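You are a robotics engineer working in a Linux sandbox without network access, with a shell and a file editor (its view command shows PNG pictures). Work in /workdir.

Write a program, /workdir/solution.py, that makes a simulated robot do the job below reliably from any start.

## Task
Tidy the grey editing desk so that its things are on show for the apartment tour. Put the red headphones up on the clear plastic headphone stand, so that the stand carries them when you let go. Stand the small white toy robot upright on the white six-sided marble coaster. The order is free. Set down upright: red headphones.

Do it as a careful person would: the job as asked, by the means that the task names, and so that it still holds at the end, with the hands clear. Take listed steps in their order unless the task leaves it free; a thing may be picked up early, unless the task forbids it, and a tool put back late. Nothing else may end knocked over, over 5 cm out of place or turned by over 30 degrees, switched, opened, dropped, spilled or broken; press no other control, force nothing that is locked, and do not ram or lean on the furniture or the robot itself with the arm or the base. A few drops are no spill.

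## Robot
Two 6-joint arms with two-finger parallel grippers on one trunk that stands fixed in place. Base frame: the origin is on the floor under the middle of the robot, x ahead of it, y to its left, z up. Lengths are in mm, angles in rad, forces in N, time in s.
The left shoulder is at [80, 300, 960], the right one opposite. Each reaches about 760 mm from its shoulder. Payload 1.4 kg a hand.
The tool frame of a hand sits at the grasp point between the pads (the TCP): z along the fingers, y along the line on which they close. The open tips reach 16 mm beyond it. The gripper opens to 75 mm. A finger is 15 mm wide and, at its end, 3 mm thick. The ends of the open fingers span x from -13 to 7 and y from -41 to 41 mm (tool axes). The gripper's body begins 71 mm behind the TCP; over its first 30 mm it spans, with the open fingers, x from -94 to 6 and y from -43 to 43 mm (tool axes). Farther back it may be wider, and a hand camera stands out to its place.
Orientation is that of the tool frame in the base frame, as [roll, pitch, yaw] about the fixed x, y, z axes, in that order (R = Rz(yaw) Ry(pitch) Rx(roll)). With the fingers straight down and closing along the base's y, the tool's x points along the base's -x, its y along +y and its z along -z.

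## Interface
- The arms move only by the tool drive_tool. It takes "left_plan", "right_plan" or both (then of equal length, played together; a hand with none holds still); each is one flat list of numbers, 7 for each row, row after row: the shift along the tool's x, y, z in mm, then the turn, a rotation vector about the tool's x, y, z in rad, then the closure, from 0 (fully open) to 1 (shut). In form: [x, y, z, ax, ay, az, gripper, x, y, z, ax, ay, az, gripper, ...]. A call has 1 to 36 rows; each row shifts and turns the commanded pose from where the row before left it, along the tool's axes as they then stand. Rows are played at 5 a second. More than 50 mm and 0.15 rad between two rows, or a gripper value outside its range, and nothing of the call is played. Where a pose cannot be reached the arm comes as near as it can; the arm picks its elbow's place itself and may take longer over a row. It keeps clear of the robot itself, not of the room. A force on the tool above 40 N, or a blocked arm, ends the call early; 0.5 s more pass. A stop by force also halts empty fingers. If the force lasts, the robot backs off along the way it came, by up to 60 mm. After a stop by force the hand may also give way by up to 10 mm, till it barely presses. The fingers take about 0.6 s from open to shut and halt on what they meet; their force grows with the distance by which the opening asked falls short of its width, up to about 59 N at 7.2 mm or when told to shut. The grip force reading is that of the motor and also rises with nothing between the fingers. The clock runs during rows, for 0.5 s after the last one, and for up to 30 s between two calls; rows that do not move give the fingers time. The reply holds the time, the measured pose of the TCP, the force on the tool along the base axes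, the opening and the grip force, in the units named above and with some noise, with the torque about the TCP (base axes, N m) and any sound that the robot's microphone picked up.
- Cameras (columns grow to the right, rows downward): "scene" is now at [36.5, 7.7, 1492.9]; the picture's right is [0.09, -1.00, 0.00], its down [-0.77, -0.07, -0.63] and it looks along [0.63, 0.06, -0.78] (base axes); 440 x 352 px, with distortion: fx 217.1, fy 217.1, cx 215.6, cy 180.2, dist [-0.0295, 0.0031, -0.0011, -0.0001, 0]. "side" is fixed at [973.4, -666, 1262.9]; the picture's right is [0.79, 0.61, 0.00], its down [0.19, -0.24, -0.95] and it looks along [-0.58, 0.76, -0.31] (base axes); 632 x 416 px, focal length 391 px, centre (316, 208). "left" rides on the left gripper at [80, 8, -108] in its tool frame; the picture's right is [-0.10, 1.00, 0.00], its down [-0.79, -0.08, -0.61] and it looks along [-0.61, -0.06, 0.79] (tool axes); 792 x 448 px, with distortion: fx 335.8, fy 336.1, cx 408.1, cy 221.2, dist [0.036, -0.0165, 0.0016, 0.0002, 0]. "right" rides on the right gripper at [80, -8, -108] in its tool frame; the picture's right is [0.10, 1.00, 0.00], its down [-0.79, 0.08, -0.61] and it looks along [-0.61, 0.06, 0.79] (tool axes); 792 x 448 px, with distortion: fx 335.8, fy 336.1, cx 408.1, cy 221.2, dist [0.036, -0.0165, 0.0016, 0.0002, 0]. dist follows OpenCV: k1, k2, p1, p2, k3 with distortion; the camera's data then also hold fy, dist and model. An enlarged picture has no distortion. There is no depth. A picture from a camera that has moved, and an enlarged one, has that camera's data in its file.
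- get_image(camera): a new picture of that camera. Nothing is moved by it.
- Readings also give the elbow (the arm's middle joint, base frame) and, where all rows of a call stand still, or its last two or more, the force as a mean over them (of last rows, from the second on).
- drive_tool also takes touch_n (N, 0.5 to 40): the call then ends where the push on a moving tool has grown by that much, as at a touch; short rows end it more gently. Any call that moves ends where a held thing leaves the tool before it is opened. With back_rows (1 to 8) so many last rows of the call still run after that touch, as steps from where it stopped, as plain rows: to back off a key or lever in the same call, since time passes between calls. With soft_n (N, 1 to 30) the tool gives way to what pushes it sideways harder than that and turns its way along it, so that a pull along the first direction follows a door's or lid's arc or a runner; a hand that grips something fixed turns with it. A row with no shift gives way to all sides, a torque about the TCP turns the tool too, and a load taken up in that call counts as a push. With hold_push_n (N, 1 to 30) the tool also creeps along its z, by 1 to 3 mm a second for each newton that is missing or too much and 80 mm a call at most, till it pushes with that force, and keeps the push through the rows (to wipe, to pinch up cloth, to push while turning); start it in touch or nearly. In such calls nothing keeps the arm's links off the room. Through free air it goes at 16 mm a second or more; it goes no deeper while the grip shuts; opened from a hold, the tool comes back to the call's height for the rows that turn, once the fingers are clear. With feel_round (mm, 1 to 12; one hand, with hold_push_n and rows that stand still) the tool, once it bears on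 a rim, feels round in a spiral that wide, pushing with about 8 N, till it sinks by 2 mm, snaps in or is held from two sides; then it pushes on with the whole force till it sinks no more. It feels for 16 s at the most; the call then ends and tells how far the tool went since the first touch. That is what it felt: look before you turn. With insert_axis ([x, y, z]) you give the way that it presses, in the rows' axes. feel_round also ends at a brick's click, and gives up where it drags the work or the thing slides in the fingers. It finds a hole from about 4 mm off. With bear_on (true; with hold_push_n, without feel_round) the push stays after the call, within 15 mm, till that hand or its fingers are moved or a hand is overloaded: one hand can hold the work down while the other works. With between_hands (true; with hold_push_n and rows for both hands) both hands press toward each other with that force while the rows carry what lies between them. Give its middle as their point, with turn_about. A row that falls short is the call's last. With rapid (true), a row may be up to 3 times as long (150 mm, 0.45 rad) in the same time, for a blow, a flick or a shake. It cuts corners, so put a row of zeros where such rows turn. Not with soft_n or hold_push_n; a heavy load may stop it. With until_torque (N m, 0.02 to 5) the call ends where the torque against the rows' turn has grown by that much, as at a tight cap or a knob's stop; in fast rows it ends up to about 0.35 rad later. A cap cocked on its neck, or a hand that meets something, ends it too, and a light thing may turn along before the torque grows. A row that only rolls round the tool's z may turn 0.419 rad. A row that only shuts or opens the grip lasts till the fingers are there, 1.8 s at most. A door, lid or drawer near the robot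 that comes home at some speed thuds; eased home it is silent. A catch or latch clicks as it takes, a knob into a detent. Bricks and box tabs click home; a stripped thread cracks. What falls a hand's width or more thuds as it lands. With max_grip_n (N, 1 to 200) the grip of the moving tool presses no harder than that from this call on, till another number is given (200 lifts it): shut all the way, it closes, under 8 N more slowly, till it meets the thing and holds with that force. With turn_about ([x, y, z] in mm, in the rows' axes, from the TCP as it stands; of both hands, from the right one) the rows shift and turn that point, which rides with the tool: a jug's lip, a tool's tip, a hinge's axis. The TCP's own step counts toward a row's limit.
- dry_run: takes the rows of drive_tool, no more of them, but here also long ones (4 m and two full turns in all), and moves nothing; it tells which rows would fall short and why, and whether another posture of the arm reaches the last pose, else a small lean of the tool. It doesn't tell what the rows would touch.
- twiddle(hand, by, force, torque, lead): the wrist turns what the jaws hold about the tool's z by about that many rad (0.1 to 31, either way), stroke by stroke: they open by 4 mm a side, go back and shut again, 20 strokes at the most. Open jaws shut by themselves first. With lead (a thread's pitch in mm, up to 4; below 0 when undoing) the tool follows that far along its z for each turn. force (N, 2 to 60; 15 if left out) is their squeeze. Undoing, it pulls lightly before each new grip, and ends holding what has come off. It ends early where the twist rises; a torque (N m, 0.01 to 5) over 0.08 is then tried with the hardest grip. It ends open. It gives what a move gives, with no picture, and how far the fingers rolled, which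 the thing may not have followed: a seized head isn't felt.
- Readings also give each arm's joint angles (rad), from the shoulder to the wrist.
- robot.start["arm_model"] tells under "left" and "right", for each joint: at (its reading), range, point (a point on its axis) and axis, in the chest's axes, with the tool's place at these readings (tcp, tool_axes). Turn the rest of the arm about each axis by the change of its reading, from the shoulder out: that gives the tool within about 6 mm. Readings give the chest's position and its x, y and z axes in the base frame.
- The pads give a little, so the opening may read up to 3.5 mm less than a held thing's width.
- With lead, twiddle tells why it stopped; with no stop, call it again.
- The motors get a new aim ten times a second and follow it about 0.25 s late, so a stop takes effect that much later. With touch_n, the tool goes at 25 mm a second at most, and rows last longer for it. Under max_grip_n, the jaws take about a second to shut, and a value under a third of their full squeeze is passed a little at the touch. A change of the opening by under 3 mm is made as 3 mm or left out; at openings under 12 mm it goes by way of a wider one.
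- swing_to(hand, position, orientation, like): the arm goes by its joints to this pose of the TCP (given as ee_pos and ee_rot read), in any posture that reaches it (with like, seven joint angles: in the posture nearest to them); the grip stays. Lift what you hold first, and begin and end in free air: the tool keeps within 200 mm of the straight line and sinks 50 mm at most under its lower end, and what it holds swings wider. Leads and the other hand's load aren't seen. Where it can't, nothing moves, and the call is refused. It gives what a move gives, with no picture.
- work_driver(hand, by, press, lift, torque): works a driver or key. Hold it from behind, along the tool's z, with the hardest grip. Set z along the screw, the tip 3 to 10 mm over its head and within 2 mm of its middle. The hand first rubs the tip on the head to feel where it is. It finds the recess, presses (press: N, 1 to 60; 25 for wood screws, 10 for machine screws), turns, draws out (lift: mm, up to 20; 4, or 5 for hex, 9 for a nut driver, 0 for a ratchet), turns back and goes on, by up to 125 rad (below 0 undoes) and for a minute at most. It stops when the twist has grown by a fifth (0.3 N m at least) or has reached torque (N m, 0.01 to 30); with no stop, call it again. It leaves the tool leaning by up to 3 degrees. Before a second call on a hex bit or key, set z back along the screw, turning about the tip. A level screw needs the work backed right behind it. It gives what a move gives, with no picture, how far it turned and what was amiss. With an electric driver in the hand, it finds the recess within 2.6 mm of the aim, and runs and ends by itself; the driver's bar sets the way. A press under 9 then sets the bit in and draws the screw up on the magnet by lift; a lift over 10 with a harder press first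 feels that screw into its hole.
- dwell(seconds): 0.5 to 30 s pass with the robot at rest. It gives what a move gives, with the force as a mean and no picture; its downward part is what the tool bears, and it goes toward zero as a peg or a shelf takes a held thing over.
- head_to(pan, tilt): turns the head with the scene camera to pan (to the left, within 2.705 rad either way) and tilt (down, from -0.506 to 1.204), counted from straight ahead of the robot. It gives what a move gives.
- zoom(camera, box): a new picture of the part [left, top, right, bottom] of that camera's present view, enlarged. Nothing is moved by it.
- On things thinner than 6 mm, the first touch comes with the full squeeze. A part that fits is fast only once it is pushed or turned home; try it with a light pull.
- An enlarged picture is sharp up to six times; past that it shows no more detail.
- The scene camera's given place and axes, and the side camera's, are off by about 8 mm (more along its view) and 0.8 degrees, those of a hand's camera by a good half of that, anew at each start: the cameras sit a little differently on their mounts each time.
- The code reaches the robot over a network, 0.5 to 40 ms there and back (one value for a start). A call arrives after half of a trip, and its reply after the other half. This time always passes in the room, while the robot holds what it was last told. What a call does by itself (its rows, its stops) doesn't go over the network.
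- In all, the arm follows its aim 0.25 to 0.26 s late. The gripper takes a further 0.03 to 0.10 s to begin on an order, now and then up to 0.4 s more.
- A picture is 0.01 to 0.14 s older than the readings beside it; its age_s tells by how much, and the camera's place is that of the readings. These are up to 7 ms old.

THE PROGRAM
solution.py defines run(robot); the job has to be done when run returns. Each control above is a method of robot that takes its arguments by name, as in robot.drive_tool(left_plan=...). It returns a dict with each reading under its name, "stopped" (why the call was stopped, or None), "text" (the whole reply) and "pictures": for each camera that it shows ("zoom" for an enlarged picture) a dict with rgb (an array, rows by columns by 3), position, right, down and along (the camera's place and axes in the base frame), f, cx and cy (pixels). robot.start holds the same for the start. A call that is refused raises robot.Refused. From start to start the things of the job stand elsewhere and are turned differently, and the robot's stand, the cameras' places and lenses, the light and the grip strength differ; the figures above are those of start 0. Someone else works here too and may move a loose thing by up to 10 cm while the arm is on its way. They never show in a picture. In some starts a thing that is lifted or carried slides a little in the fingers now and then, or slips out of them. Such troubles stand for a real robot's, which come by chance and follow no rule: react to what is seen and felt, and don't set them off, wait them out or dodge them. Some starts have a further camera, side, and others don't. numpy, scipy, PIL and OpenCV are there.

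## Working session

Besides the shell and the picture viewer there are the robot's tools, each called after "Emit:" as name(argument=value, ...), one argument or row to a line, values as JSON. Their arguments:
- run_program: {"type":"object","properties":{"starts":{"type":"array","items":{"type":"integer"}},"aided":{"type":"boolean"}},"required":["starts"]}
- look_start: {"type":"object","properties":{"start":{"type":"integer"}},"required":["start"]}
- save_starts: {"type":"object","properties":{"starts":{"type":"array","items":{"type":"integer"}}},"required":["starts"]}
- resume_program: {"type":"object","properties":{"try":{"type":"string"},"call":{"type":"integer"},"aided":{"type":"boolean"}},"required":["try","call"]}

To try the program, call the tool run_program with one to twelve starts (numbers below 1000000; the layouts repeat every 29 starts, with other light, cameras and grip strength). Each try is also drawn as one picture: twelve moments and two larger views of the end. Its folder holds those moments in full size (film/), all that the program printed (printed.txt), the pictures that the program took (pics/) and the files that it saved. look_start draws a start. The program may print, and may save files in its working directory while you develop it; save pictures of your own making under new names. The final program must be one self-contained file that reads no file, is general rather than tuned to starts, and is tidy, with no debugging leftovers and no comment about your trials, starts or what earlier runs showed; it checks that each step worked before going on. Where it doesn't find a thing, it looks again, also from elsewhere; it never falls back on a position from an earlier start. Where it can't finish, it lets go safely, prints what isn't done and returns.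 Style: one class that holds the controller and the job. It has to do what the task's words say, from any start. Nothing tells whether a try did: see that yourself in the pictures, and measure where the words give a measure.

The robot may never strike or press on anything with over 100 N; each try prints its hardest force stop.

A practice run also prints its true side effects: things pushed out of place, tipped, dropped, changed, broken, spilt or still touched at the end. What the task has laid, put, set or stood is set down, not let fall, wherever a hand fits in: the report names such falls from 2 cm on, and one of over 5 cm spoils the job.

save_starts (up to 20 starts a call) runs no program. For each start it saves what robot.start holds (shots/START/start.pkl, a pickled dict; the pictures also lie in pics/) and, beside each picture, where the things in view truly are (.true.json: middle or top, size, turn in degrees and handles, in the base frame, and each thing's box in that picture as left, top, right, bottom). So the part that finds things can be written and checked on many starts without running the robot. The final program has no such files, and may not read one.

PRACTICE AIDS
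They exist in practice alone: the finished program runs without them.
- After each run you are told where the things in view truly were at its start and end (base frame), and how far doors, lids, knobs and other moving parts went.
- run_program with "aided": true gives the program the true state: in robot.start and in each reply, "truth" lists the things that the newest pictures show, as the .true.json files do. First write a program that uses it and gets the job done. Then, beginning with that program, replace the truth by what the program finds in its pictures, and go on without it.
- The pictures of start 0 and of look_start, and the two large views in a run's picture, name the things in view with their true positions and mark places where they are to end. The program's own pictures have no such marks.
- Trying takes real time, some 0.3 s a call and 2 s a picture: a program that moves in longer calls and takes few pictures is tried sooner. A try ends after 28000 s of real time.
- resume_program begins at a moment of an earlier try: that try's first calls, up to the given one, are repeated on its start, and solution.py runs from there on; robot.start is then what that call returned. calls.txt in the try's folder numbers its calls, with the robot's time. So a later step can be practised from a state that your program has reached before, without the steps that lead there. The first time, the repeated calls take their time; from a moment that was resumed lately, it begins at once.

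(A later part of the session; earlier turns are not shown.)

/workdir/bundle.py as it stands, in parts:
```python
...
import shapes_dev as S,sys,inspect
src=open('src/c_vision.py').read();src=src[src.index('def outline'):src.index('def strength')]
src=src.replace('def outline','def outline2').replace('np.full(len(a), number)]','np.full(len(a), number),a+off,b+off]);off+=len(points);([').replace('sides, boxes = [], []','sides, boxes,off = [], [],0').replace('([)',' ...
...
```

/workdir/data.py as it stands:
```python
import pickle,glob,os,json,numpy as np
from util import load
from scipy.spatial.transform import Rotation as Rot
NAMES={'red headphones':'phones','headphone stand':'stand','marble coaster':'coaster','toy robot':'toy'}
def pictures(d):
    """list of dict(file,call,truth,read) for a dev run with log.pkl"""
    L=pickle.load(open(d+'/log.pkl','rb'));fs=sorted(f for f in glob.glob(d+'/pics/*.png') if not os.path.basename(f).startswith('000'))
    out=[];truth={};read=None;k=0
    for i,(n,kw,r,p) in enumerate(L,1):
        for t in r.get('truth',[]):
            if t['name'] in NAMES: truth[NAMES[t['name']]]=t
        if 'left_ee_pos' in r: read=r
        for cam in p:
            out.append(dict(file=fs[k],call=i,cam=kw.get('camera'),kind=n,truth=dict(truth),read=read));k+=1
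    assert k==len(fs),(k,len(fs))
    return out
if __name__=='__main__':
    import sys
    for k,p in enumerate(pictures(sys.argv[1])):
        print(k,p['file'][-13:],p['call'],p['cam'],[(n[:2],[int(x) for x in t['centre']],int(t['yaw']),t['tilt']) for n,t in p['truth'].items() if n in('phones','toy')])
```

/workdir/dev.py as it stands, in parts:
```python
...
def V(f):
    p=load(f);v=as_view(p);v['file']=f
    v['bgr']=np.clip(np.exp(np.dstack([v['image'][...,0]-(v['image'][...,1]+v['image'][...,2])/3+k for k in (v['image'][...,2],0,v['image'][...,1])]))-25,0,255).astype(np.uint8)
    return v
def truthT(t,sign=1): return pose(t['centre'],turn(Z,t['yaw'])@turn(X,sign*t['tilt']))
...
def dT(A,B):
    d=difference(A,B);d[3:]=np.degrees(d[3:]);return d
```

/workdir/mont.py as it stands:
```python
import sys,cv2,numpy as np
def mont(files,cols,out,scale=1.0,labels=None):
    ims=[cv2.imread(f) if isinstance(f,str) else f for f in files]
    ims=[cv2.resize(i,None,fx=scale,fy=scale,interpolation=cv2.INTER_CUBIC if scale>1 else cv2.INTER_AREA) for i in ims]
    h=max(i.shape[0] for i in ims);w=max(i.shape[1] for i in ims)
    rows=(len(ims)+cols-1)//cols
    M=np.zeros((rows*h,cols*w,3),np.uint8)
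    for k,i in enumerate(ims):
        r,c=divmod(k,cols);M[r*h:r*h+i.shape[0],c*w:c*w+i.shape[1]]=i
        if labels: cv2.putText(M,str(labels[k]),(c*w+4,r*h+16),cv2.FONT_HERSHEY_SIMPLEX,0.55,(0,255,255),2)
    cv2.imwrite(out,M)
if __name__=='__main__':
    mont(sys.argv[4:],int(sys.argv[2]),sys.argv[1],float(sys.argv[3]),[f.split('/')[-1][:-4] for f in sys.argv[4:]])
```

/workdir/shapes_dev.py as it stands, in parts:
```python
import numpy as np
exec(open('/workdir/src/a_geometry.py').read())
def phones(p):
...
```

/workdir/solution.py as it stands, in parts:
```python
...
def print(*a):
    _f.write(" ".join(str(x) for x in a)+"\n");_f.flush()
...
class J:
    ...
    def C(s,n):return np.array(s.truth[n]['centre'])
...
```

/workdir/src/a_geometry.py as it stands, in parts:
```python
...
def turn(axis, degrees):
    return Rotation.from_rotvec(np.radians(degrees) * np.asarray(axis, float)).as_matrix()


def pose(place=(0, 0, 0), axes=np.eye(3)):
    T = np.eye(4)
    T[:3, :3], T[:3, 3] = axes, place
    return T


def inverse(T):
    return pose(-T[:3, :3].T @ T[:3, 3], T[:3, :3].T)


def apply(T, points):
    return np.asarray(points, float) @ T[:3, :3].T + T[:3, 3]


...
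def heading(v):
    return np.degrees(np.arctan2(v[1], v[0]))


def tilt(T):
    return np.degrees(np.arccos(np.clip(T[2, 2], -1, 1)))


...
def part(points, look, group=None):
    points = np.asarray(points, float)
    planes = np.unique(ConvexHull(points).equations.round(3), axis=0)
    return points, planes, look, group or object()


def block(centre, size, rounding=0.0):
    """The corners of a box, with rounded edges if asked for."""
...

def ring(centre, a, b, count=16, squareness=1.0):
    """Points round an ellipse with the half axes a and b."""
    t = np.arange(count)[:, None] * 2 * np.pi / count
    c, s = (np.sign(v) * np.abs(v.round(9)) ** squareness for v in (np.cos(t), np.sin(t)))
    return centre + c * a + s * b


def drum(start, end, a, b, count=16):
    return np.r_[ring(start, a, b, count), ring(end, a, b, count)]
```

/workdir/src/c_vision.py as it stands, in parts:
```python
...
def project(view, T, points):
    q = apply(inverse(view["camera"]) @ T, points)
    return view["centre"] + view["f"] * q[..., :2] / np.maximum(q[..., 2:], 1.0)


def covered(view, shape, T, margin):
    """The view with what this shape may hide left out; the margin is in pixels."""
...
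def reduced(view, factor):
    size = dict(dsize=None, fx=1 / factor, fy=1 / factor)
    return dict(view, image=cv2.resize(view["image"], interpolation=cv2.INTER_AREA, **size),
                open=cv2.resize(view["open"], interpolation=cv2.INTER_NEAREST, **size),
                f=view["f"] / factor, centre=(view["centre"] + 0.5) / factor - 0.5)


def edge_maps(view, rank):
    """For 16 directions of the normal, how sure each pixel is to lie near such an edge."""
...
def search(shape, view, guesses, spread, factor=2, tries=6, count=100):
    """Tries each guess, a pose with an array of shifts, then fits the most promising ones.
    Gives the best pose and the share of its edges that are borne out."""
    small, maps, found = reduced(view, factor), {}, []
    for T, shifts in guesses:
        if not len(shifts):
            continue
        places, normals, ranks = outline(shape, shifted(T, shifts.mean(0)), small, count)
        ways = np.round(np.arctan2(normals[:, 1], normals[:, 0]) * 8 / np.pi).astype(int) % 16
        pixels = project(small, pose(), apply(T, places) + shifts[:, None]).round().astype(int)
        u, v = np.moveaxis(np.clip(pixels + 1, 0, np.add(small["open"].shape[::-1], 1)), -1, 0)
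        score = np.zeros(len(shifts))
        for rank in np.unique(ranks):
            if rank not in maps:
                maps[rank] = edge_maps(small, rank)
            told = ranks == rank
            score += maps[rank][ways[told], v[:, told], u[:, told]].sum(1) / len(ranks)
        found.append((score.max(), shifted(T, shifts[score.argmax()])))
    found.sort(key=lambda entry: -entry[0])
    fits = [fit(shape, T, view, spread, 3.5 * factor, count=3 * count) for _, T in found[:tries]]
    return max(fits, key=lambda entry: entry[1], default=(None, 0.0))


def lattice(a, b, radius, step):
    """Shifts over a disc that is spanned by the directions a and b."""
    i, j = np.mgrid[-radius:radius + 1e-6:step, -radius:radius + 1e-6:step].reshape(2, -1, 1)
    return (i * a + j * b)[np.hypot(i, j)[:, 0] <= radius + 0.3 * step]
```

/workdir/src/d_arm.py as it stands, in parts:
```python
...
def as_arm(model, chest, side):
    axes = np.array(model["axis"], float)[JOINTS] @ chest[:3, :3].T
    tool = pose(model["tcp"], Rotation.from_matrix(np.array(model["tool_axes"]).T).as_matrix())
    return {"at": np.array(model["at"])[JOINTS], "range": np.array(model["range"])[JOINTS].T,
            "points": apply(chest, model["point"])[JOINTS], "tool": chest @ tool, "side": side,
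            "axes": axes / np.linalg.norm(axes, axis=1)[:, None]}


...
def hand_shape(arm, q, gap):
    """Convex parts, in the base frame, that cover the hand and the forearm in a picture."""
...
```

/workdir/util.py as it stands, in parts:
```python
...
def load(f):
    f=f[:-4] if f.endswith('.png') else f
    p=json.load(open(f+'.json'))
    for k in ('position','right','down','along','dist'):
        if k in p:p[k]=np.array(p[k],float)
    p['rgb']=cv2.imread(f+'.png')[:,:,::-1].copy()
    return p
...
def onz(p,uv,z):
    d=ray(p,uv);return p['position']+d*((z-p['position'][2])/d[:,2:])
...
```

```bash
cd /workdir; cat > src/b_shapes.py <<'E'
def span(xs, ys, zs):
    return np.array([(x, y, z) for x in xs for y in ys for z in zs], float)


def mirrored(parts):
    return [part(points * (side, 1, 1), *rest) for side in (1, -1) for points, *rest in parts]


def headphones_shape():
    """Upright about their middle: x from cup to cup, z up to the top of the band."""
    band = np.array([(0, 100.6, 14.9), (29.9, 99.7, 15), (45.2, 95.6, 15), (63.4, 81.4, 14.9),
                     (79.2, 62.9, 14.9), (88.2, 41.1, 14.7), (91.7, 15.3, 15), (92.7, -3.7, 12.6),
                     (89.8, -31.9, 6.3)])
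    spine = band[:, :1] * X + band[:, 1:2] * Z
    outward = np.cross(np.r_[[X], np.gradient(spine, axis=0)[1:]], Y)
    outward *= band[:, 2:] / np.linalg.norm(outward, axis=1)[:, None]
    sections = [ring(c, a, 6.3 * Y, 12) for c, a in zip(spine, outward)]
    parts = [(np.r_[a, b], "band", "band") for a, b in zip(sections, sections[1:])]
    cup = pose((43.4, 0, -57), turn(Y, 17.9))
    for look, rings in (
            ("shell", [(0, 42.6, 51.9), (12, 42, 51.4), (19.7, 34.5, 43.6), (22.8, 30.4, 34.7)]),
            ("cushion", [(0, 42.6, 51.9), (-7.1, 43.9, 53.5), (-16.1, 40.3, 49.6)]),
            ("recess", [(-16.1, 24, 29.3), (-16.4, 24, 29.3)])):
        points = np.concatenate([ring(x * X, a * Y, b * Z, 20) for x, a, b in rings])
        parts.append((apply(cup, points), look))
    parts += [(block((87.1, y, -12.6), (7.3, 1, 31.1)), "bright") for y in (10.9, -10.9)]
    return mirrored(parts)


def toy_shape():
    """Upright about its middle, facing along -y."""
    return [part(block((0, 0, 27.4), (54.8, 40.7, 42.8), 12), "white"),
            part(block((0, 0, -9.6), (34.6, 25.4, 35.7), 5.9), "white"),
            part(block((0, -13, -9.4), (19.4, 0.3, 15.1)), "slate")] + mirrored([
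                (block((11, -1.4, -38), (15.9, 31.3, 19.8), 2.6), "white"),
                (drum((11, -21, 29), (11, -21.3, 29), 6.3 * X, 6.3 * Z), "slate"),
                (drum((20, 0, 27.3), (30.2, 0, 27.3), 6.2 * Y, 6.2 * Z), "slate"),
                (drum((15.2, -2.8, 4.9), (26.7, -2.8, -19.3), 4 * Y, (3.6, 0, 1.7), 12), "slate")])


def fingers_shape(gap):
    stations = [(16, -5.2, 6.2, 3.1), (-3.7, -21, 6, 6.1), (-19.1, -30.1, 6.5, 10.7),
                (-54.8, -53.6, 7.6, 24.3)]
    sections = [span((x0, x1), (gap / 2, gap / 2 + thick), (z,)) for z, x0, x1, thick in stations]
    return [part(np.r_[a, b] * (1, side, 1), "plain", side)
            for side in (1, -1) for a, b in zip(sections, sections[1:])]


def upright_slab(a, b, low, high, back):
    return [(*(np.add(end, k * np.array(back))), z) for end in (a, b) for k in (0, 1) for z in (low, high)]


SHAPES = {
    "headphones": headphones_shape(),
    "toy": toy_shape(),
    "stand": [part(block((0, 0, -118), (124, 80, 4.1)), "clear"),
              part(block((0, 0, 115.6), (59, 43.4, 5.8)), "clear"),
              part(block((0, 0, 0), (17.3, 9.3, 230)), "clear")],
    "coaster": [part(drum(5 * Z, 5.5 * Z, 58 * X, 58 * Y, 6), "bright")],
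}
# The furniture in its own frame: x along the desk, y toward its back, z up from the floor.
DESK, RISER, FOOT = 760, 860, 869
DESK_FRONT, DESK_END, RISER_FRONT, RISER_END = 183, 745, 480, 652
FOOT_MIDDLE, FOOT_RADIUS = (388, 664), 94
FURNITURE = [
    part(span((-720, 754), (DESK_FRONT, 760), (735, DESK)), "plain"),
    part(span((-640, RISER_END), (RISER_FRONT, 753), (850, RISER)), "plain", "riser"),
    part(span((315, RISER_END), (RISER_FRONT, 753), (DESK, 850)), "plain", "riser"),
    part(upright_slab((124, 737), (628.5, 538), 928, 1249.5, (2.4, 6.3)), "black"),
    part(drum((*FOOT_MIDDLE, RISER), (*FOOT_MIDDLE, FOOT - 1), FOOT_RADIUS * X, FOOT_RADIUS * Y, 24), "black"),
    part(span((810, 1121), (222, 591), (758, 778)), "plain"),
]
FARTHER_FURNITURE = [
    part(upright_slab((-400, 545), (105, 735), 922, 1250, (-7, 20)), "black"),
    part(drum((*FOOT_MIDDLE, RISER), (*FOOT_MIDDLE, 1020), 30 * X, 30 * Y, 8), "black"),
    part(span((530, 630), (595, 670), (RISER, 876)), "black"),
]
E
python3 - <<'E'
s=open('/workdir/src/a_geometry.py').read()
s=s.replace('''def ring(centre, a, b, count=16, squareness=1.0):
    """Points round an ellipse with the half axes a and b."""
    t = np.arange(count)[:, None] * 2 * np.pi / count
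    c, s = (np.sign(v) * np.abs(v.round(9)) ** squareness for v in (np.cos(t), np.sin(t)))
    return centre + c * a + s * b''','''def ring(centre, a, b, count=16):
    """Points round an ellipse with the half axes a and b."""
    t = np.arange(count)[:, None] * 2 * np.pi / count
    return centre + np.cos(t) * a + np.sin(t) * b''')
open('/workdir/src/a_geometry.py','w').write(s)
E
cat >> dev.py <<'E'
S0=pickle.load(open('/workdir/shots/0/start.pkl','rb'))
arms={h:as_arm(S0['arm_model'][h],pose(S0['chest position']),s) for h,s in(('left',1),('right',-1))}
def cov(v,read,m=3):
    for h in arms:v=covered(v,hand_shape(arms[h],np.array(read[h+'_joint angles'])[JOINTS],read[h+'_finger_gap']),pose(),m)
    return v
def tcp(q,h='right'):return pose(q['read'][h+'_ee_pos'],Rotation.from_euler('xyz',q['read'][h+'_ee_rot']).as_matrix())
GOOD=['runs/007_start%d'%n for n in(3,5,8,19,22,25,31,47,116)]
E
cat > t1.py <<'E'
from dev import *
HP,ST=SHAPES['headphones'],SHAPES['stand'];ims=[]
for d in GOOD+['runs/007_start1']:
    ps=pictures(d);v=cov(V(ps[0]['file']),ps[0]['read']);t=time.time()
    off=np.array(ps[0]['truth']['phones']['centre'])-[425,28,794]
    F,sc=search(FURNITURE,v,[(pose(axes=turn(Z,a)),lattice(X,Y,180,8)) for a in np.arange(-63,-26,1.5)],(30,30,12,1,1,3),1,4,500)
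    print(d[9:],'room',dT(F,pose(off,turn(Z,-45))),round(sc,2),round(time.time()-t,1))
    L=pose((*F[:2,3],0),turn(Z,heading(F[:3,0])));C=L@inverse(F)
    def W(k):
        v=V(ps[k]['file']);v['camera']=C@v['camera'];return v
    St,sc=fit(ST,truthT(ps[2]['truth']['stand']),W(2),(30,30,15,.5,.5,5),25);print('  stand',dT(St,truthT(ps[2]['truth']['stand'])),round(sc,2))
    for k in (11,13,14,16,18,19):
        q=ps[k];v=cov(W(k),q['read'],12);Th=truthT(q['truth']['phones']);Ts=truthT(q['truth']['stand']);c=v['camera']
        T,sc=search(HP,v,[(pose(Th[:3,3],turn(Z,q['truth']['phones']['yaw'])@turn(X,a)),lattice(c[:3,0],c[:3,1],36,3)) for a in range(-24,25,8)],(20,20,20,8,8,8),tries=3)
        S2,s2=fit(ST,St,covered(v,HP,T,2),(5,5,1,.3,.3,3),8)
        rel=(T[:3,3]-S2[:3,3])-(Th[:3,3]-Ts[:3,3])
        print('     ',k,rel@Th[:3,:3],'tilt %.1f (%d) dyaw %.1f'%(tilt(T),q['truth']['phones']['tilt'],heading(T[:3,0])-q['truth']['phones']['yaw']),round(sc,2),round(s2,2))
E
time python3 t1.py
```

```text
start3 room [-9.1 22.1  4.4  0.7  0.   0. ] 0.73 2.6
  stand [-8.  28.3 -1.   0.1 -0.1 -0.3] 0.91
      11 [-1.2 -0.5  0.7] tilt 4.3 (4) dyaw -0.1 0.73 0.82
      13 [-0.2  1.5  1.8] tilt 5.1 (4) dyaw -0.2 0.7 0.83
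      14 [-0.7  0.9  1.4] tilt 4.8 (4) dyaw -0.2 0.71 0.83
      16 [0.7 1.8 2.2] tilt 4.5 (4) dyaw -0.5 0.69 0.87
      18 [0.1 0.7 0.9] tilt 3.8 (3) dyaw -0.1 0.69 0.8
      19 [0.5 2.6 2. ] tilt 2.2 (2) dyaw -0.5 0.74 0.81
start5 room [11.  -4.7 -4.6  0.  -0.  -0.8] 0.71 2.8
  stand [ 4.5 -9.1  1.5  0.1 -0.4 -1.1] 0.9
      11 [ 0.1 -3.7 -1.6] tilt 9.4 (10) dyaw -1.1 0.74 0.79
      13 [ 0.2 -0.1  0.8] tilt 9.5 (9) dyaw -1.0 0.74 0.83
      14 [-0.   0.9  1. ] tilt 9.2 (9) dyaw -1.1 0.75 0.81
      16 [-0.7 -0.7  0.5] tilt 9.0 (9) dyaw -1.2 0.72 0.87
      18 [ 8.3 -6.9  3. ] tilt 10.5 (10) dyaw -0.4 0.71 0.27
      19 [-1.3 -0.6  0.4] tilt 0.2 (0) dyaw -1.1 0.76 0.86
start8 room [ 19.9 -15.5  -2.9  -0.2  -0.2  -0.3] 0.7 2.6
  stand [ 19.1 -14.6  -1.    0.1  -0.3   0.1] 0.86
      11 [0.7 1.  0. ] tilt 1.3 (1) dyaw -0.3 0.73 0.79
      13 [1.  2.1 2.3] tilt 1.8 (1) dyaw -1.3 0.71 0.77
      14 [0.7 2.3 2.9] tilt 1.7 (1) dyaw -0.4 0.71 0.75
      16 [0.1 2.  1.7] tilt 1.2 (1) dyaw -0.2 0.71 0.8
      18 [0.6 3.6 3.3] tilt 2.9 (2) dyaw -0.5 0.71 0.73
      19 [1.  3.  3.1] tilt 1.1 (1) dyaw -0.3 0.76 0.77
start19 room [ 6.5 10.  -5.6  0.8  0.2 -0.4] 0.71 2.4
  stand [ 1.7 11.9  0.6  0.2 -0.5 -1.1] 0.88
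      11 [ 0.4 -2.8 -1.9] tilt 3.8 (4) dyaw -0.1 0.76 0.76
      13 [ 0.2 -1.6 -0.5] tilt 3.9 (4) dyaw -0.3 0.75 0.82
      14 [-0.7 -2.7 -1.9] tilt 4.0 (4) dyaw -0.3 0.74 0.81
      16 [-0.2 -1.7 -1.1] tilt 3.8 (4) dyaw -1.2 0.72 0.87
      18 [-0.7 -4.3 -2.4] tilt 4.8 (5) dyaw -1.7 0.69 0.82
      19 [-0.6 -0.9  0.4] tilt 1.6 (2) dyaw -0.5 0.76 0.8
start22 room [ 8.9 -3.5  2.8 -0.1 -0.3 -0. ] 0.67 2.6
  stand [ 0.9  2.7  4.5 -0.2 -0.6 -0.4] 0.91
      11 [-1.1 -3.7 -1.5] tilt 5.9 (6) dyaw -1.4 0.68 0.81
      13 [-0.2 -1.2 -0.5] tilt 5.7 (5) dyaw -1.3 0.67 0.86
      14 [-0.6 -2.4 -1.2] tilt 5.8 (6) dyaw -1.5 0.67 0.83
      16 [-0.5 -3.2 -1.6] tilt 5.7 (6) dyaw -0.9 0.66 0.88
      18 [-0.6 -1.2  0.1] tilt 7.9 (8) dyaw -0.4 0.65 0.85
      19 [-0.6 -2.4 -1.1] tilt 1.3 (2) dyaw 0.3 0.72 0.82
start25 room [-2.8  0.7  5.3  0.  -0.1 -0.3] 0.72 2.5
  stand [-3.8  1.9 -0.5  0.1 -0.2 -0.4] 0.9
      11 [0.  0.2 1.5] tilt 1.6 (1) dyaw -0.1 0.76 0.81
      13 [0.4 0.8 1.7] tilt 1.9 (2) dyaw -0.4 0.72 0.83
      14 [-0.2  0.2  0.4] tilt 2.1 (2) dyaw -0.3 0.74 0.83
      16 [-0.2 -0.2  1.1] tilt 2.3 (2) dyaw -0.8 0.75 0.86
      18 [0.5 0.6 1.2] tilt 0.7 (1) dyaw -1.1 0.72 0.82
      19 [0.2 0.8 1.6] tilt 0.3 (0) dyaw -0.7 0.75 0.82
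start31 room [ 11.8 -20.   -7.3  -0.9  -0.3  -1. ] 0.72 2.4
  stand [  9.2 -28.2  -0.7   0.1  -0.3  -1.2] 0.89
      11 [ 2.  -0.6 -0.4] tilt 8.5 (8) dyaw -1.3 0.72 0.8
      13 [1.2 2.7 2.7] tilt 8.1 (8) dyaw -1.2 0.7 0.83
      14 [1.6 7.8 5.7] tilt 8.9 (8) dyaw -0.8 0.7 0.82
      16 [0.5 2.5 1.8] tilt 8.3 (8) dyaw -1.3 0.73 0.84
      18 [0.2 1.6 1.2] tilt 9.8 (9) dyaw -1.2 0.7 0.8
      19 [0.4 3.2 2. ] tilt 0.2 (1) dyaw -1.2 0.75 0.84
start47 room [-6.8  0.8 -4.7  0.3 -0.1 -0.9] 0.71 2.6
  stand [-13.5  -4.6   1.6   0.   -0.3  -0.8] 0.89
      11 [ 1.4 -4.6 -2.3] tilt 7.7 (8) dyaw -1.5 0.77 0.77
      13 [ 0.7 -2.9 -0.4] tilt 7.9 (8) dyaw -1.4 0.74 0.81
      14 [-0.1 -1.7 -1. ] tilt 7.9 (8) dyaw -1.2 0.74 0.79
      16 [ 0.2 -1.2 -1. ] tilt 7.4 (8) dyaw -1.2 0.71 0.81
      18 [-0.9 -2.7 -1.2] tilt 9.4 (10) dyaw -1.0 0.69 0.79
      19 [-0.1 -1.4  0. ] tilt 1.2 (1) dyaw -0.9 0.76 0.8
start116 room [ 23.5 -22.2  11.3  -0.7  -1.    0.9] 0.7 2.8
  stand [28.  -7.2  0.2 -0.1  0.1  1.1] 0.88
      11 [-0.7  2.7  3. ] tilt 2.6 (3) dyaw 0.3 0.74 0.8
      13 [-0.3  3.3  3.9] tilt 2.5 (3) dyaw 0.2 0.73 0.81
      14 [0.6 2.4 2.7] tilt 2.4 (3) dyaw -0.1 0.72 0.82
      16 [1.4 3.7 4.2] tilt 3.0 (3) dyaw 0.8 0.71 0.84
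      18 [0.2 2.9 2.6] tilt 2.5 (3) dyaw 0.0 0.68 0.79
      19 [0.  1.4 1.9] tilt 0.4 (0) dyaw 1.0 0.73 0.79
start1 room [25.   4.4  1.8  0.1 -1.  -0. ] 0.74 2.6
  stand [26.8  7.7 -3.3  0.3 -0.  -0.5] 0.89
      11 [-0.   4.7  3. ] tilt 14.9 (15) dyaw -0.0 0.78 0.76
      13 [0.4 5.  3.1] tilt 15.1 (15) dyaw 0.1 0.78 0.77
      14 [0.3 6.1 3.5] tilt 15.1 (15) dyaw -0.1 0.78 0.79
      16 [ 17.4 -31.9  13.4] tilt 15.4 (15) dyaw -0.3 0.76 0.06
      18 [  7.3 -46.3  16.6] tilt 14.7 (15) dyaw -0.4 0.75 0.08
      19 [ 54.3   3.7 -18.7] tilt 24.0 (101) dyaw 0.0 0.0 0.1
real	0m46.479s
user	0m43.167s
sys	0m3.170s
```

```bash
cd /workdir; python3 - <<'E'
s=open('src/c_vision.py').read()
s=s.replace('''        pixels = project(small, pose(), apply(T, places) + shifts[:, None]).round().astype(int)
        u, v = np.moveaxis(np.clip(pixels + 1, 0, np.add(small["open"].shape[::-1], 1)), -1, 0)
        score = np.zeros(len(shifts))
        for rank in np.unique(ranks):
            if rank not in maps:
                maps[rank] = edge_maps(small, rank)
            told = ranks == rank
            score += maps[rank][ways[told], v[:, told], u[:, told]].sum(1) / len(ranks)
''','''        x, y, z = (apply(to_camera @ T, places).astype(np.float32).T[:, :, None]
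                   + (shifts @ to_camera[:3, :3].T).astype(np.float32).T[:, None])
        scale = np.float32(small["f"]) / np.maximum(z, 1)
        u = np.clip(x * scale + left, 0, columns + 1).astype(np.int32)
        v = np.clip(y * scale + top, 0, rows + 1).astype(np.int32)
        cells = (ways[:, None] * (rows + 2) + v) * (columns + 2) + u
        score = np.zeros(len(shifts))
        for rank in np.unique(ranks):
            if rank not in maps:
                maps[rank] = edge_maps(small, rank)
            score += maps[rank].take(cells[ranks == rank]).sum(0) / len(ranks)
''').replace('''    small, maps, found = reduced(view, factor), {}, []
''','''    small, maps, found = reduced(view, factor), {}, []
    to_camera, (rows, columns) = inverse(view["camera"]), small["open"].shape
    left, top = (small["centre"] + 1.5).astype(np.float32)
''')
open('src/c_vision.py','w').write(s)
s=open('src/b_shapes.py').read()
s=s.replace("# The furniture in its own frame",'''# How each thing can rest: its axes, its middle's height, and the turns (degrees) worth trying.
RESTS = {
    "headphones": [(turn(X, 101), 35, range(0, 360, 6))],
    "toy": [(np.eye(3), 48, range(0, 360, 15))]
    + [(turn(X, a), 19, range(0, 360, 10)) for a in (-86, 86)]
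    + [(turn(Y, a), 29, range(0, 360, 10)) for a in (-90, 90)],
    "stand": [(np.eye(3), 120, range(0, 180, 10))],
    "coaster": [(np.eye(3), 5.5, range(0, 60, 10))],
}
# The furniture in its own frame''')
open('src/b_shapes.py','w').write(s)
E
cat > t1.py <<'E'
from dev import *
from util import onz
def guesses(name,F,c,rad):
    for level in (DESK+2,RISER+4):
        for R,h,yaws in RESTS[name]:
            d=c-eye;mid=eye+d*(level+h-eye[2])/d[2]
            sh=lattice(X,Y,rad,5);u,w,_=apply(inverse(F),mid+sh).T
            on=(w>RISER_FRONT-10)&(u<RISER_END+10)
            ok=(on&(w<760)) if level>800 else (~on|(w<RISER_FRONT+30))&(w>DESK_FRONT-20)&(u<DESK_END+30)
            for a in yaws:yield pose(mid,turn(Z,a)@R),sh[ok]
for d,ks in [('runs/007_start3',(1,2,3,4,29)),('runs/007_start8',(1,2,3,29)),('runs/007_start14',(-1,)),('runs/007_start10',(1,10,-1)),('runs/007_start1',(-1,)),('runs/008_start0',(1,))]:
    ps=pictures(d);F=pose(np.array(ps[0]['truth']['phones']['centre'])-[425,28,794],turn(Z,-45))
    for k in ks:
        q=ps[k]
        if q['cam']!='scene':print('skip',q['file']);continue
        v=cov(V(q['file']),q['read']);eye=v['camera'][:3,3];p=load(q['file']);c=onz(p,[(220,175)],800)[0];rad=np.linalg.norm(c-eye)*230/v['f'];s=q['file'][9:]+' r%d'%rad
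        for name in SHAPES:
            t=time.time();T,sc=search(SHAPES[name],v,guesses(name,F,c,rad),(30,30,6,3,3,10),count=70)
            tr=q['truth'][name.replace('head','')];px=project(v,pose(),tr['centre']);vis=(px>0).all() and (px<[440,351]).all()
            s+=' | %s%s %.2f e%d %.1fs'%(name[:3],'*' if vis else '',sc,np.linalg.norm(T[:3,3]-tr['centre']) if T is not None else -1,time.time()-t)
        print(s)
E
time OMP_NUM_THREADS=1 python3 t1.py
```

```text
start3/pics/007_zoom.png r228 | hea* 0.76 e19 1.2s | toy 0.32 e293 2.3s | sta 0.33 e459 0.3s | coa* 0.94 e21 0.2s
start3/pics/008_zoom.png r311 | hea 0.16 e415 1.3s | toy 0.50 e436 2.6s | sta* 0.90 e19 0.5s | coa 0.43 e183 0.2s
start3/pics/009_zoom.png r198 | hea 0.15 e324 0.9s | toy* 0.83 e19 1.6s | sta 0.27 e457 0.3s | coa 0.34 e432 0.2s
start3/pics/010_zoom.png r153 | hea 0.09 e245 0.8s | toy 0.28 e468 1.2s | sta 0.21 e258 0.2s | coa* 0.95 e19 0.2s
start3/pics/087_zoom.png r163 | hea 0.11 e239 0.8s | toy* 0.76 e19 1.4s | sta 0.22 e213 0.2s | coa* 0.79 e21 0.2s
start8/pics/007_zoom.png r228 | hea* 0.76 e19 1.1s | toy 0.34 e279 2.4s | sta 0.33 e422 0.4s | coa* 0.87 e17 0.2s
start8/pics/008_zoom.png r310 | hea 0.19 e434 1.1s | toy 0.47 e574 2.1s | sta* 0.86 e18 0.4s | coa* 0.90 e17 0.2s
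start8/pics/009_zoom.png r197 | hea 0.16 e360 0.9s | toy* 0.83 e20 1.5s | sta 0.27 e551 0.3s | coa 0.30 e326 0.2s
start8/pics/086_zoom.png r160 | hea 0.11 e289 1.0s | toy* 0.77 e18 1.5s | sta 0.23 e217 0.2s | coa* 0.71 e16 0.2s
start14/pics/076_zoom.png r230 | hea 0.19 e411 1.2s | toy* 0.69 e4 2.1s | sta 0.30 e357 0.3s | coa* 0.84 e6 0.2s
start10/pics/007_zoom.png r228 | hea* 0.77 e8 1.1s | toy 0.34 e297 1.9s | sta 0.28 e529 0.3s | coa* 0.97 e7 0.2s
skip runs/007_start10/pics/031_left.png
start10/pics/060_zoom.png r164 | hea* 0.65 e6 0.7s | toy* 0.75 e9 1.2s | sta 0.24 e259 0.2s | coa* 0.73 e7 0.2s
start1/pics/088_zoom.png r162 | hea 0.11 e767 0.7s | toy* 0.74 e16 1.1s | sta 0.25 e222 0.2s | coa* 0.83 e15 0.1s
start0/pics/007_zoom.png r479 | hea* 0.78 e13 1.8s | toy* 0.82 e16 4.4s | sta* 0.89 e15 0.9s | coa* 0.94 e17 0.4s
real	0m49.742s
user	0m48.743s
sys	0m0.623s
```

```bash
cd /workdir; cat > t1.py <<'E'
from dev import *
for d in GOOD:
    L=pickle.load(open(d+'/log.pkl','rb'))
    for h,nm in(('right','red headphones'),('left','toy robot')):
        s='';prev=None;tz=None
        for n,k,r,p in L:
            if 'left_ee_pos' not in r:continue
            for t in r.get('truth',[]):
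                if t['name']==nm:tz=t['centre'][2]
            T=pose(r[h+'_ee_pos'],Rotation.from_euler('xyz',r[h+'_ee_rot']).as_matrix())
            pl=k.get(h+'_plan')
            if pl and len(pl)==7 and abs(np.linalg.norm(pl[:3])-7)<.01:
                e=dT(T,prev);s+=' %.1f(%.0f,%.0f,r%.1f|%d,F%.1f)'%(e[2],e[0],e[1],np.linalg.norm(e[3:]),tz,r[h+'_ft_force'][2]);last=True
            elif s and pl and last: e=dT(T,prev);s+=' open:%s'%e;last=False
            prev=T
        print(d[14:],h[0],s)
E
python3 t1.py
```

```text
3 r  -6.7(1,-0,r0.5|927,F-0.4) -3.8(1,-0,r0.2|923,F-1.1) -3.4(1,0,r0.5|920,F0.0) -6.9(0,0,r0.1|913,F-0.7) -8.1(-1,0,r0.1|905,F0.6) -0.1(1,-1,r0.9|905,F1.8) open:[ 1.2  0.7  9.7  0.6 -2.3 -0. ]
3 l  -9.1(-0,-0,r0.5|833,F0.1) -12.3(0,1,r0.4|820,F0.1) -0.2(2,-2,r1.4|820,F-0.8) -1.5(1,-2,r0.7|820,F2.3) 0.4(0,-1,r0.5|819,F-0.5) open:[0.7 0.8 0.1 0.  0.  0. ]
5 r  -6.2(0,0,r0.4|928,F-0.9) -2.3(0,1,r0.5|926,F0.5) -2.5(0,0,r1.0|924,F-0.3) -0.7(0,1,r0.7|924,F1.3) -0.6(0,-0,r1.0|923,F1.3) -0.3(1,0,r1.2|923,F0.3) open:[ 0.   5.  -1.5  0.3  0.   0.7]
5 l  -9.1(-1,0,r0.7|836,F1.1) -0.7(2,-0,r0.6|835,F0.9) -8.7(-0,-1,r0.1|827,F0.3) -6.1(0,0,r0.1|821,F0.6) -1.9(2,-1,r0.6|820,F3.3) open:[ 0.3  0.3  1.  -0.1 -0.1  0. ]
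8 r  -8.4(1,0,r0.7|927,F-1.0) -4.2(2,-1,r0.4|922,F0.4) -6.7(0,0,r0.1|916,F0.3) -6.1(1,-0,r0.1|910,F0.4) -5.4(-0,1,r0.4|905,F-1.7) -0.3(1,-0,r0.9|905,F1.0) open:[ 1.5  0.7  8.4  0.6 -2.5  0. ]
8 l  -9.0(-1,1,r0.7|831,F0.4) -6.4(1,-1,r0.0|825,F1.1) -5.0(1,-1,r0.4|820,F0.6) -1.0(2,-1,r0.9|820,F2.0) -0.5(2,-2,r1.1|819,F2.8) open:[-0.5  0.1 -1.2  0.1  0.1 -0.1]
19 r  -6.0(1,0,r0.3|928,F-0.9) -3.7(0,-0,r0.4|925,F-0.4) -7.1(0,0,r0.1|917,F-0.4) -2.7(0,-0,r0.5|915,F1.4) -0.5(1,0,r0.9|915,F1.4) 0.1(1,0,r1.1|915,F-0.4) open:[-0.7 -0.8 -1.6 -0.2  0.4 -0.1]
19 l  -1.7(2,0,r0.8|837,F-1.5) 1.4(1,-2,r0.5|840,F-0.3) -2.1(1,-1,r0.6|838,F1.5) -14.4(-2,1,r0.8|823,F1.3) -1.6(1,-1,r0.5|821,F0.2) open:[ 1.2 -0.6 -0.1 -0.3 -0.5 -0. ]
22 r  3.0(4,-2,r0.4|932,F-1.2) open:[-0.3  0.2 -0.9  0.   0.3  0.1] -7.0(0,0,r0.4|928,F-0.7) -3.8(0,-0,r0.3|924,F-0.2) -6.7(-0,-0,r0.0|917,F1.0) -3.6(0,0,r0.5|914,F2.1) -0.3(0,0,r1.0|914,F1.1) -0.4(1,-0,r0.9|914,F1.5) open:[ 0.6  1.3  4.1  0.8 -1.2  0.2]
22 l  -8.9(-0,0,r0.3|833,F-0.6) -13.0(-1,1,r0.5|820,F-0.9) -0.3(1,-1,r0.5|819,F-1.7) -0.6(0,-2,r0.6|819,F0.8) -0.9(2,-1,r0.7|819,F1.8) open:[-0.5  0.5 -3.5 -0.   0.2  0.1]
25 r  -1.4(0,-0,r0.2|930,F0.0) -5.8(-1,0,r0.1|924,F-0.2) -9.3(-0,1,r0.3|915,F0.4) -5.5(0,-0,r0.2|910,F-0.2) -5.0(0,-0,r0.2|904,F0.4) -0.2(1,-0,r1.0|904,F-1.3) open:[ 1.2  0.5  8.4  0.6 -2.2  0.2]
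25 l  -9.4(-1,1,r0.7|829,F0.5) -6.3(0,-0,r0.2|822,F-0.4) -1.3(2,-1,r0.8|821,F1.0) -2.0(1,-1,r0.5|820,F1.2) -1.0(2,-2,r1.0|819,F2.5) open:[-0.4 -0.5  0.  -0.1 -0.1 -0. ]
31 r  -8.6(0,0,r0.6|926,F0.1) -5.6(1,-0,r0.1|920,F-0.7) -4.7(0,0,r0.2|916,F-0.9) -5.5(1,0,r0.2|910,F0.1) -3.7(-0,0,r0.6|907,F1.9) 0.0(1,-0,r0.9|908,F1.2) open:[ 1.4  0.9 11.6  0.6 -2.8 -0. ]
31 l  -7.3(-1,-0,r0.6|833,F-0.4) -3.4(1,-1,r0.4|830,F1.0) -5.5(-0,-1,r0.1|825,F1.9) -4.6(1,-1,r0.5|820,F1.2) -0.8(2,-2,r0.9|820,F3.4) open:[ 0.4  0.3 -1.2 -0.2 -0.1  0.2]
47 r  -4.5(0,0,r0.3|927,F-0.7) -7.2(1,0,r0.2|919,F-1.3) -5.6(0,-0,r0.1|914,F1.6) -0.3(1,0,r1.1|914,F1.0) -0.5(1,-0,r1.0|914,F0.9) -0.6(1,0,r1.2|914,F1.9) open:[ 0.8  2.2  7.1  1.1 -1.8  0.3]
47 l  -10.6(-0,0,r0.9|832,F0.4) -8.3(0,-0,r0.2|824,F1.2) -3.0(1,-1,r0.4|821,F1.5) -1.6(2,-1,r0.8|820,F1.8) -0.5(2,-2,r0.9|819,F2.1) open:[1.1 0.6 0.5 0.  0.  0. ]
116 r  -7.8(1,-0,r0.6|924,F-0.2) -2.9(1,0,r0.4|921,F-0.3) -4.3(1,0,r0.3|917,F1.2) -3.5(1,-0,r0.6|914,F0.5) -0.9(2,1,r1.2|914,F0.9) -1.3(1,-0,r0.9|913,F1.3) open:[ 1.   0.9  4.6  0.7 -1.4  0.5]
116 l  -8.6(-2,2,r1.1|828,F1.2) -11.8(2,-1,r0.7|820,F-1.1) -13.9(-1,0,r0.9|819,F-1.9) 4.8(3,-2,r1.6|819,F-0.5) -0.4(1,-1,r0.6|819,F-0.6) open:[-1.1  1.5 -2.2  0.2  0.5 -0.1]
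```

```bash
cd /workdir; cat > t1.py <<'E'
from dev import *
for d in GOOD:
    ps=pictures(d);s=''
    for k in (16,18,19,-1):
        h,st=ps[k]['truth']['phones'],ps[k]['truth']['stand']
        s+=' | %s t%d'%((np.array(h['centre'])-st['centre'])@turn(Z,h['yaw'])+[0,0,880],h['tilt'])
    print(d[14:],'plate yaw',(st['yaw']-h['yaw']+90)%180-90,s)
ims=[]
for d in ('runs/007_start5','runs/007_start47','runs/007_start19','runs/007_start25'):
    ps=pictures(d);ims+=[cv2.imread(ps[k]['file'])[40:340,60:380] for k in(18,19)]+[cv2.imread(ps[20]['file'])[:300,150:470]]
mont(ims,6,'v/a.png')
E
python3 t1.py
```

```text
3 plate yaw 19.0  | [ -1.1   0.9 934. ] t4 | [ -0.9  -2.  905. ] t3 | [ -0.8  -5.  905. ] t2 | [ -0.8  -5.  905. ] t2
5 plate yaw 60.0  | [-13.   -1.8 934. ] t9 | [-12.1  -6.8 923. ] t10 | [ -1.5 -18.6 904. ] t0 | [ -1.5 -18.6 904. ] t0
8 plate yaw 62.0  | [  0.2  -1.  935. ] t1 | [ -0.   -6.1 905. ] t2 | [ -1.4  -3.3 904. ] t1 | [ -1.4  -3.3 904. ] t1
19 plate yaw -12.0  | [ -4.7  -1.9 934. ] t4 | [ -3.8  -6.8 915. ] t5 | [ -0.5  -2.2 905. ] t2 | [ -0.5  -2.2 905. ] t2
22 plate yaw 15.0  | [ -3.9  -0.8 935. ] t6 | [ -3.2  -4.7 914. ] t8 | [  0.    8.2 905. ] t2 | [  0.    8.2 905. ] t2
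25 plate yaw 81.0  | [ -0.9  -1.1 930. ] t2 | [ -1.8  -3.1 904. ] t1 | [ -1.8  -4.1 904. ] t0 | [ -1.8  -4.1 904. ] t0
31 plate yaw -85.0  | [ -0.9  -1.1 935. ] t8 | [ -0.5  -5.1 908. ] t9 | [ -4.9   8.5 904. ] t1 | [ -5.    9.5 904. ] t0
47 plate yaw 80.0  | [ -7.9  -1.7 931. ] t8 | [ -6.5  -6.6 914. ] t10 | [ -6.4  -4.2 904. ] t1 | [ -6.4  -4.2 904. ] t1
116 plate yaw -55.0  | [ -2.1   0.7 932. ] t3 | [  0.1  -8.1 913. ] t3 | [  2.1  -8.8 904. ] t0 | [  2.1  -8.8 904. ] t0
```

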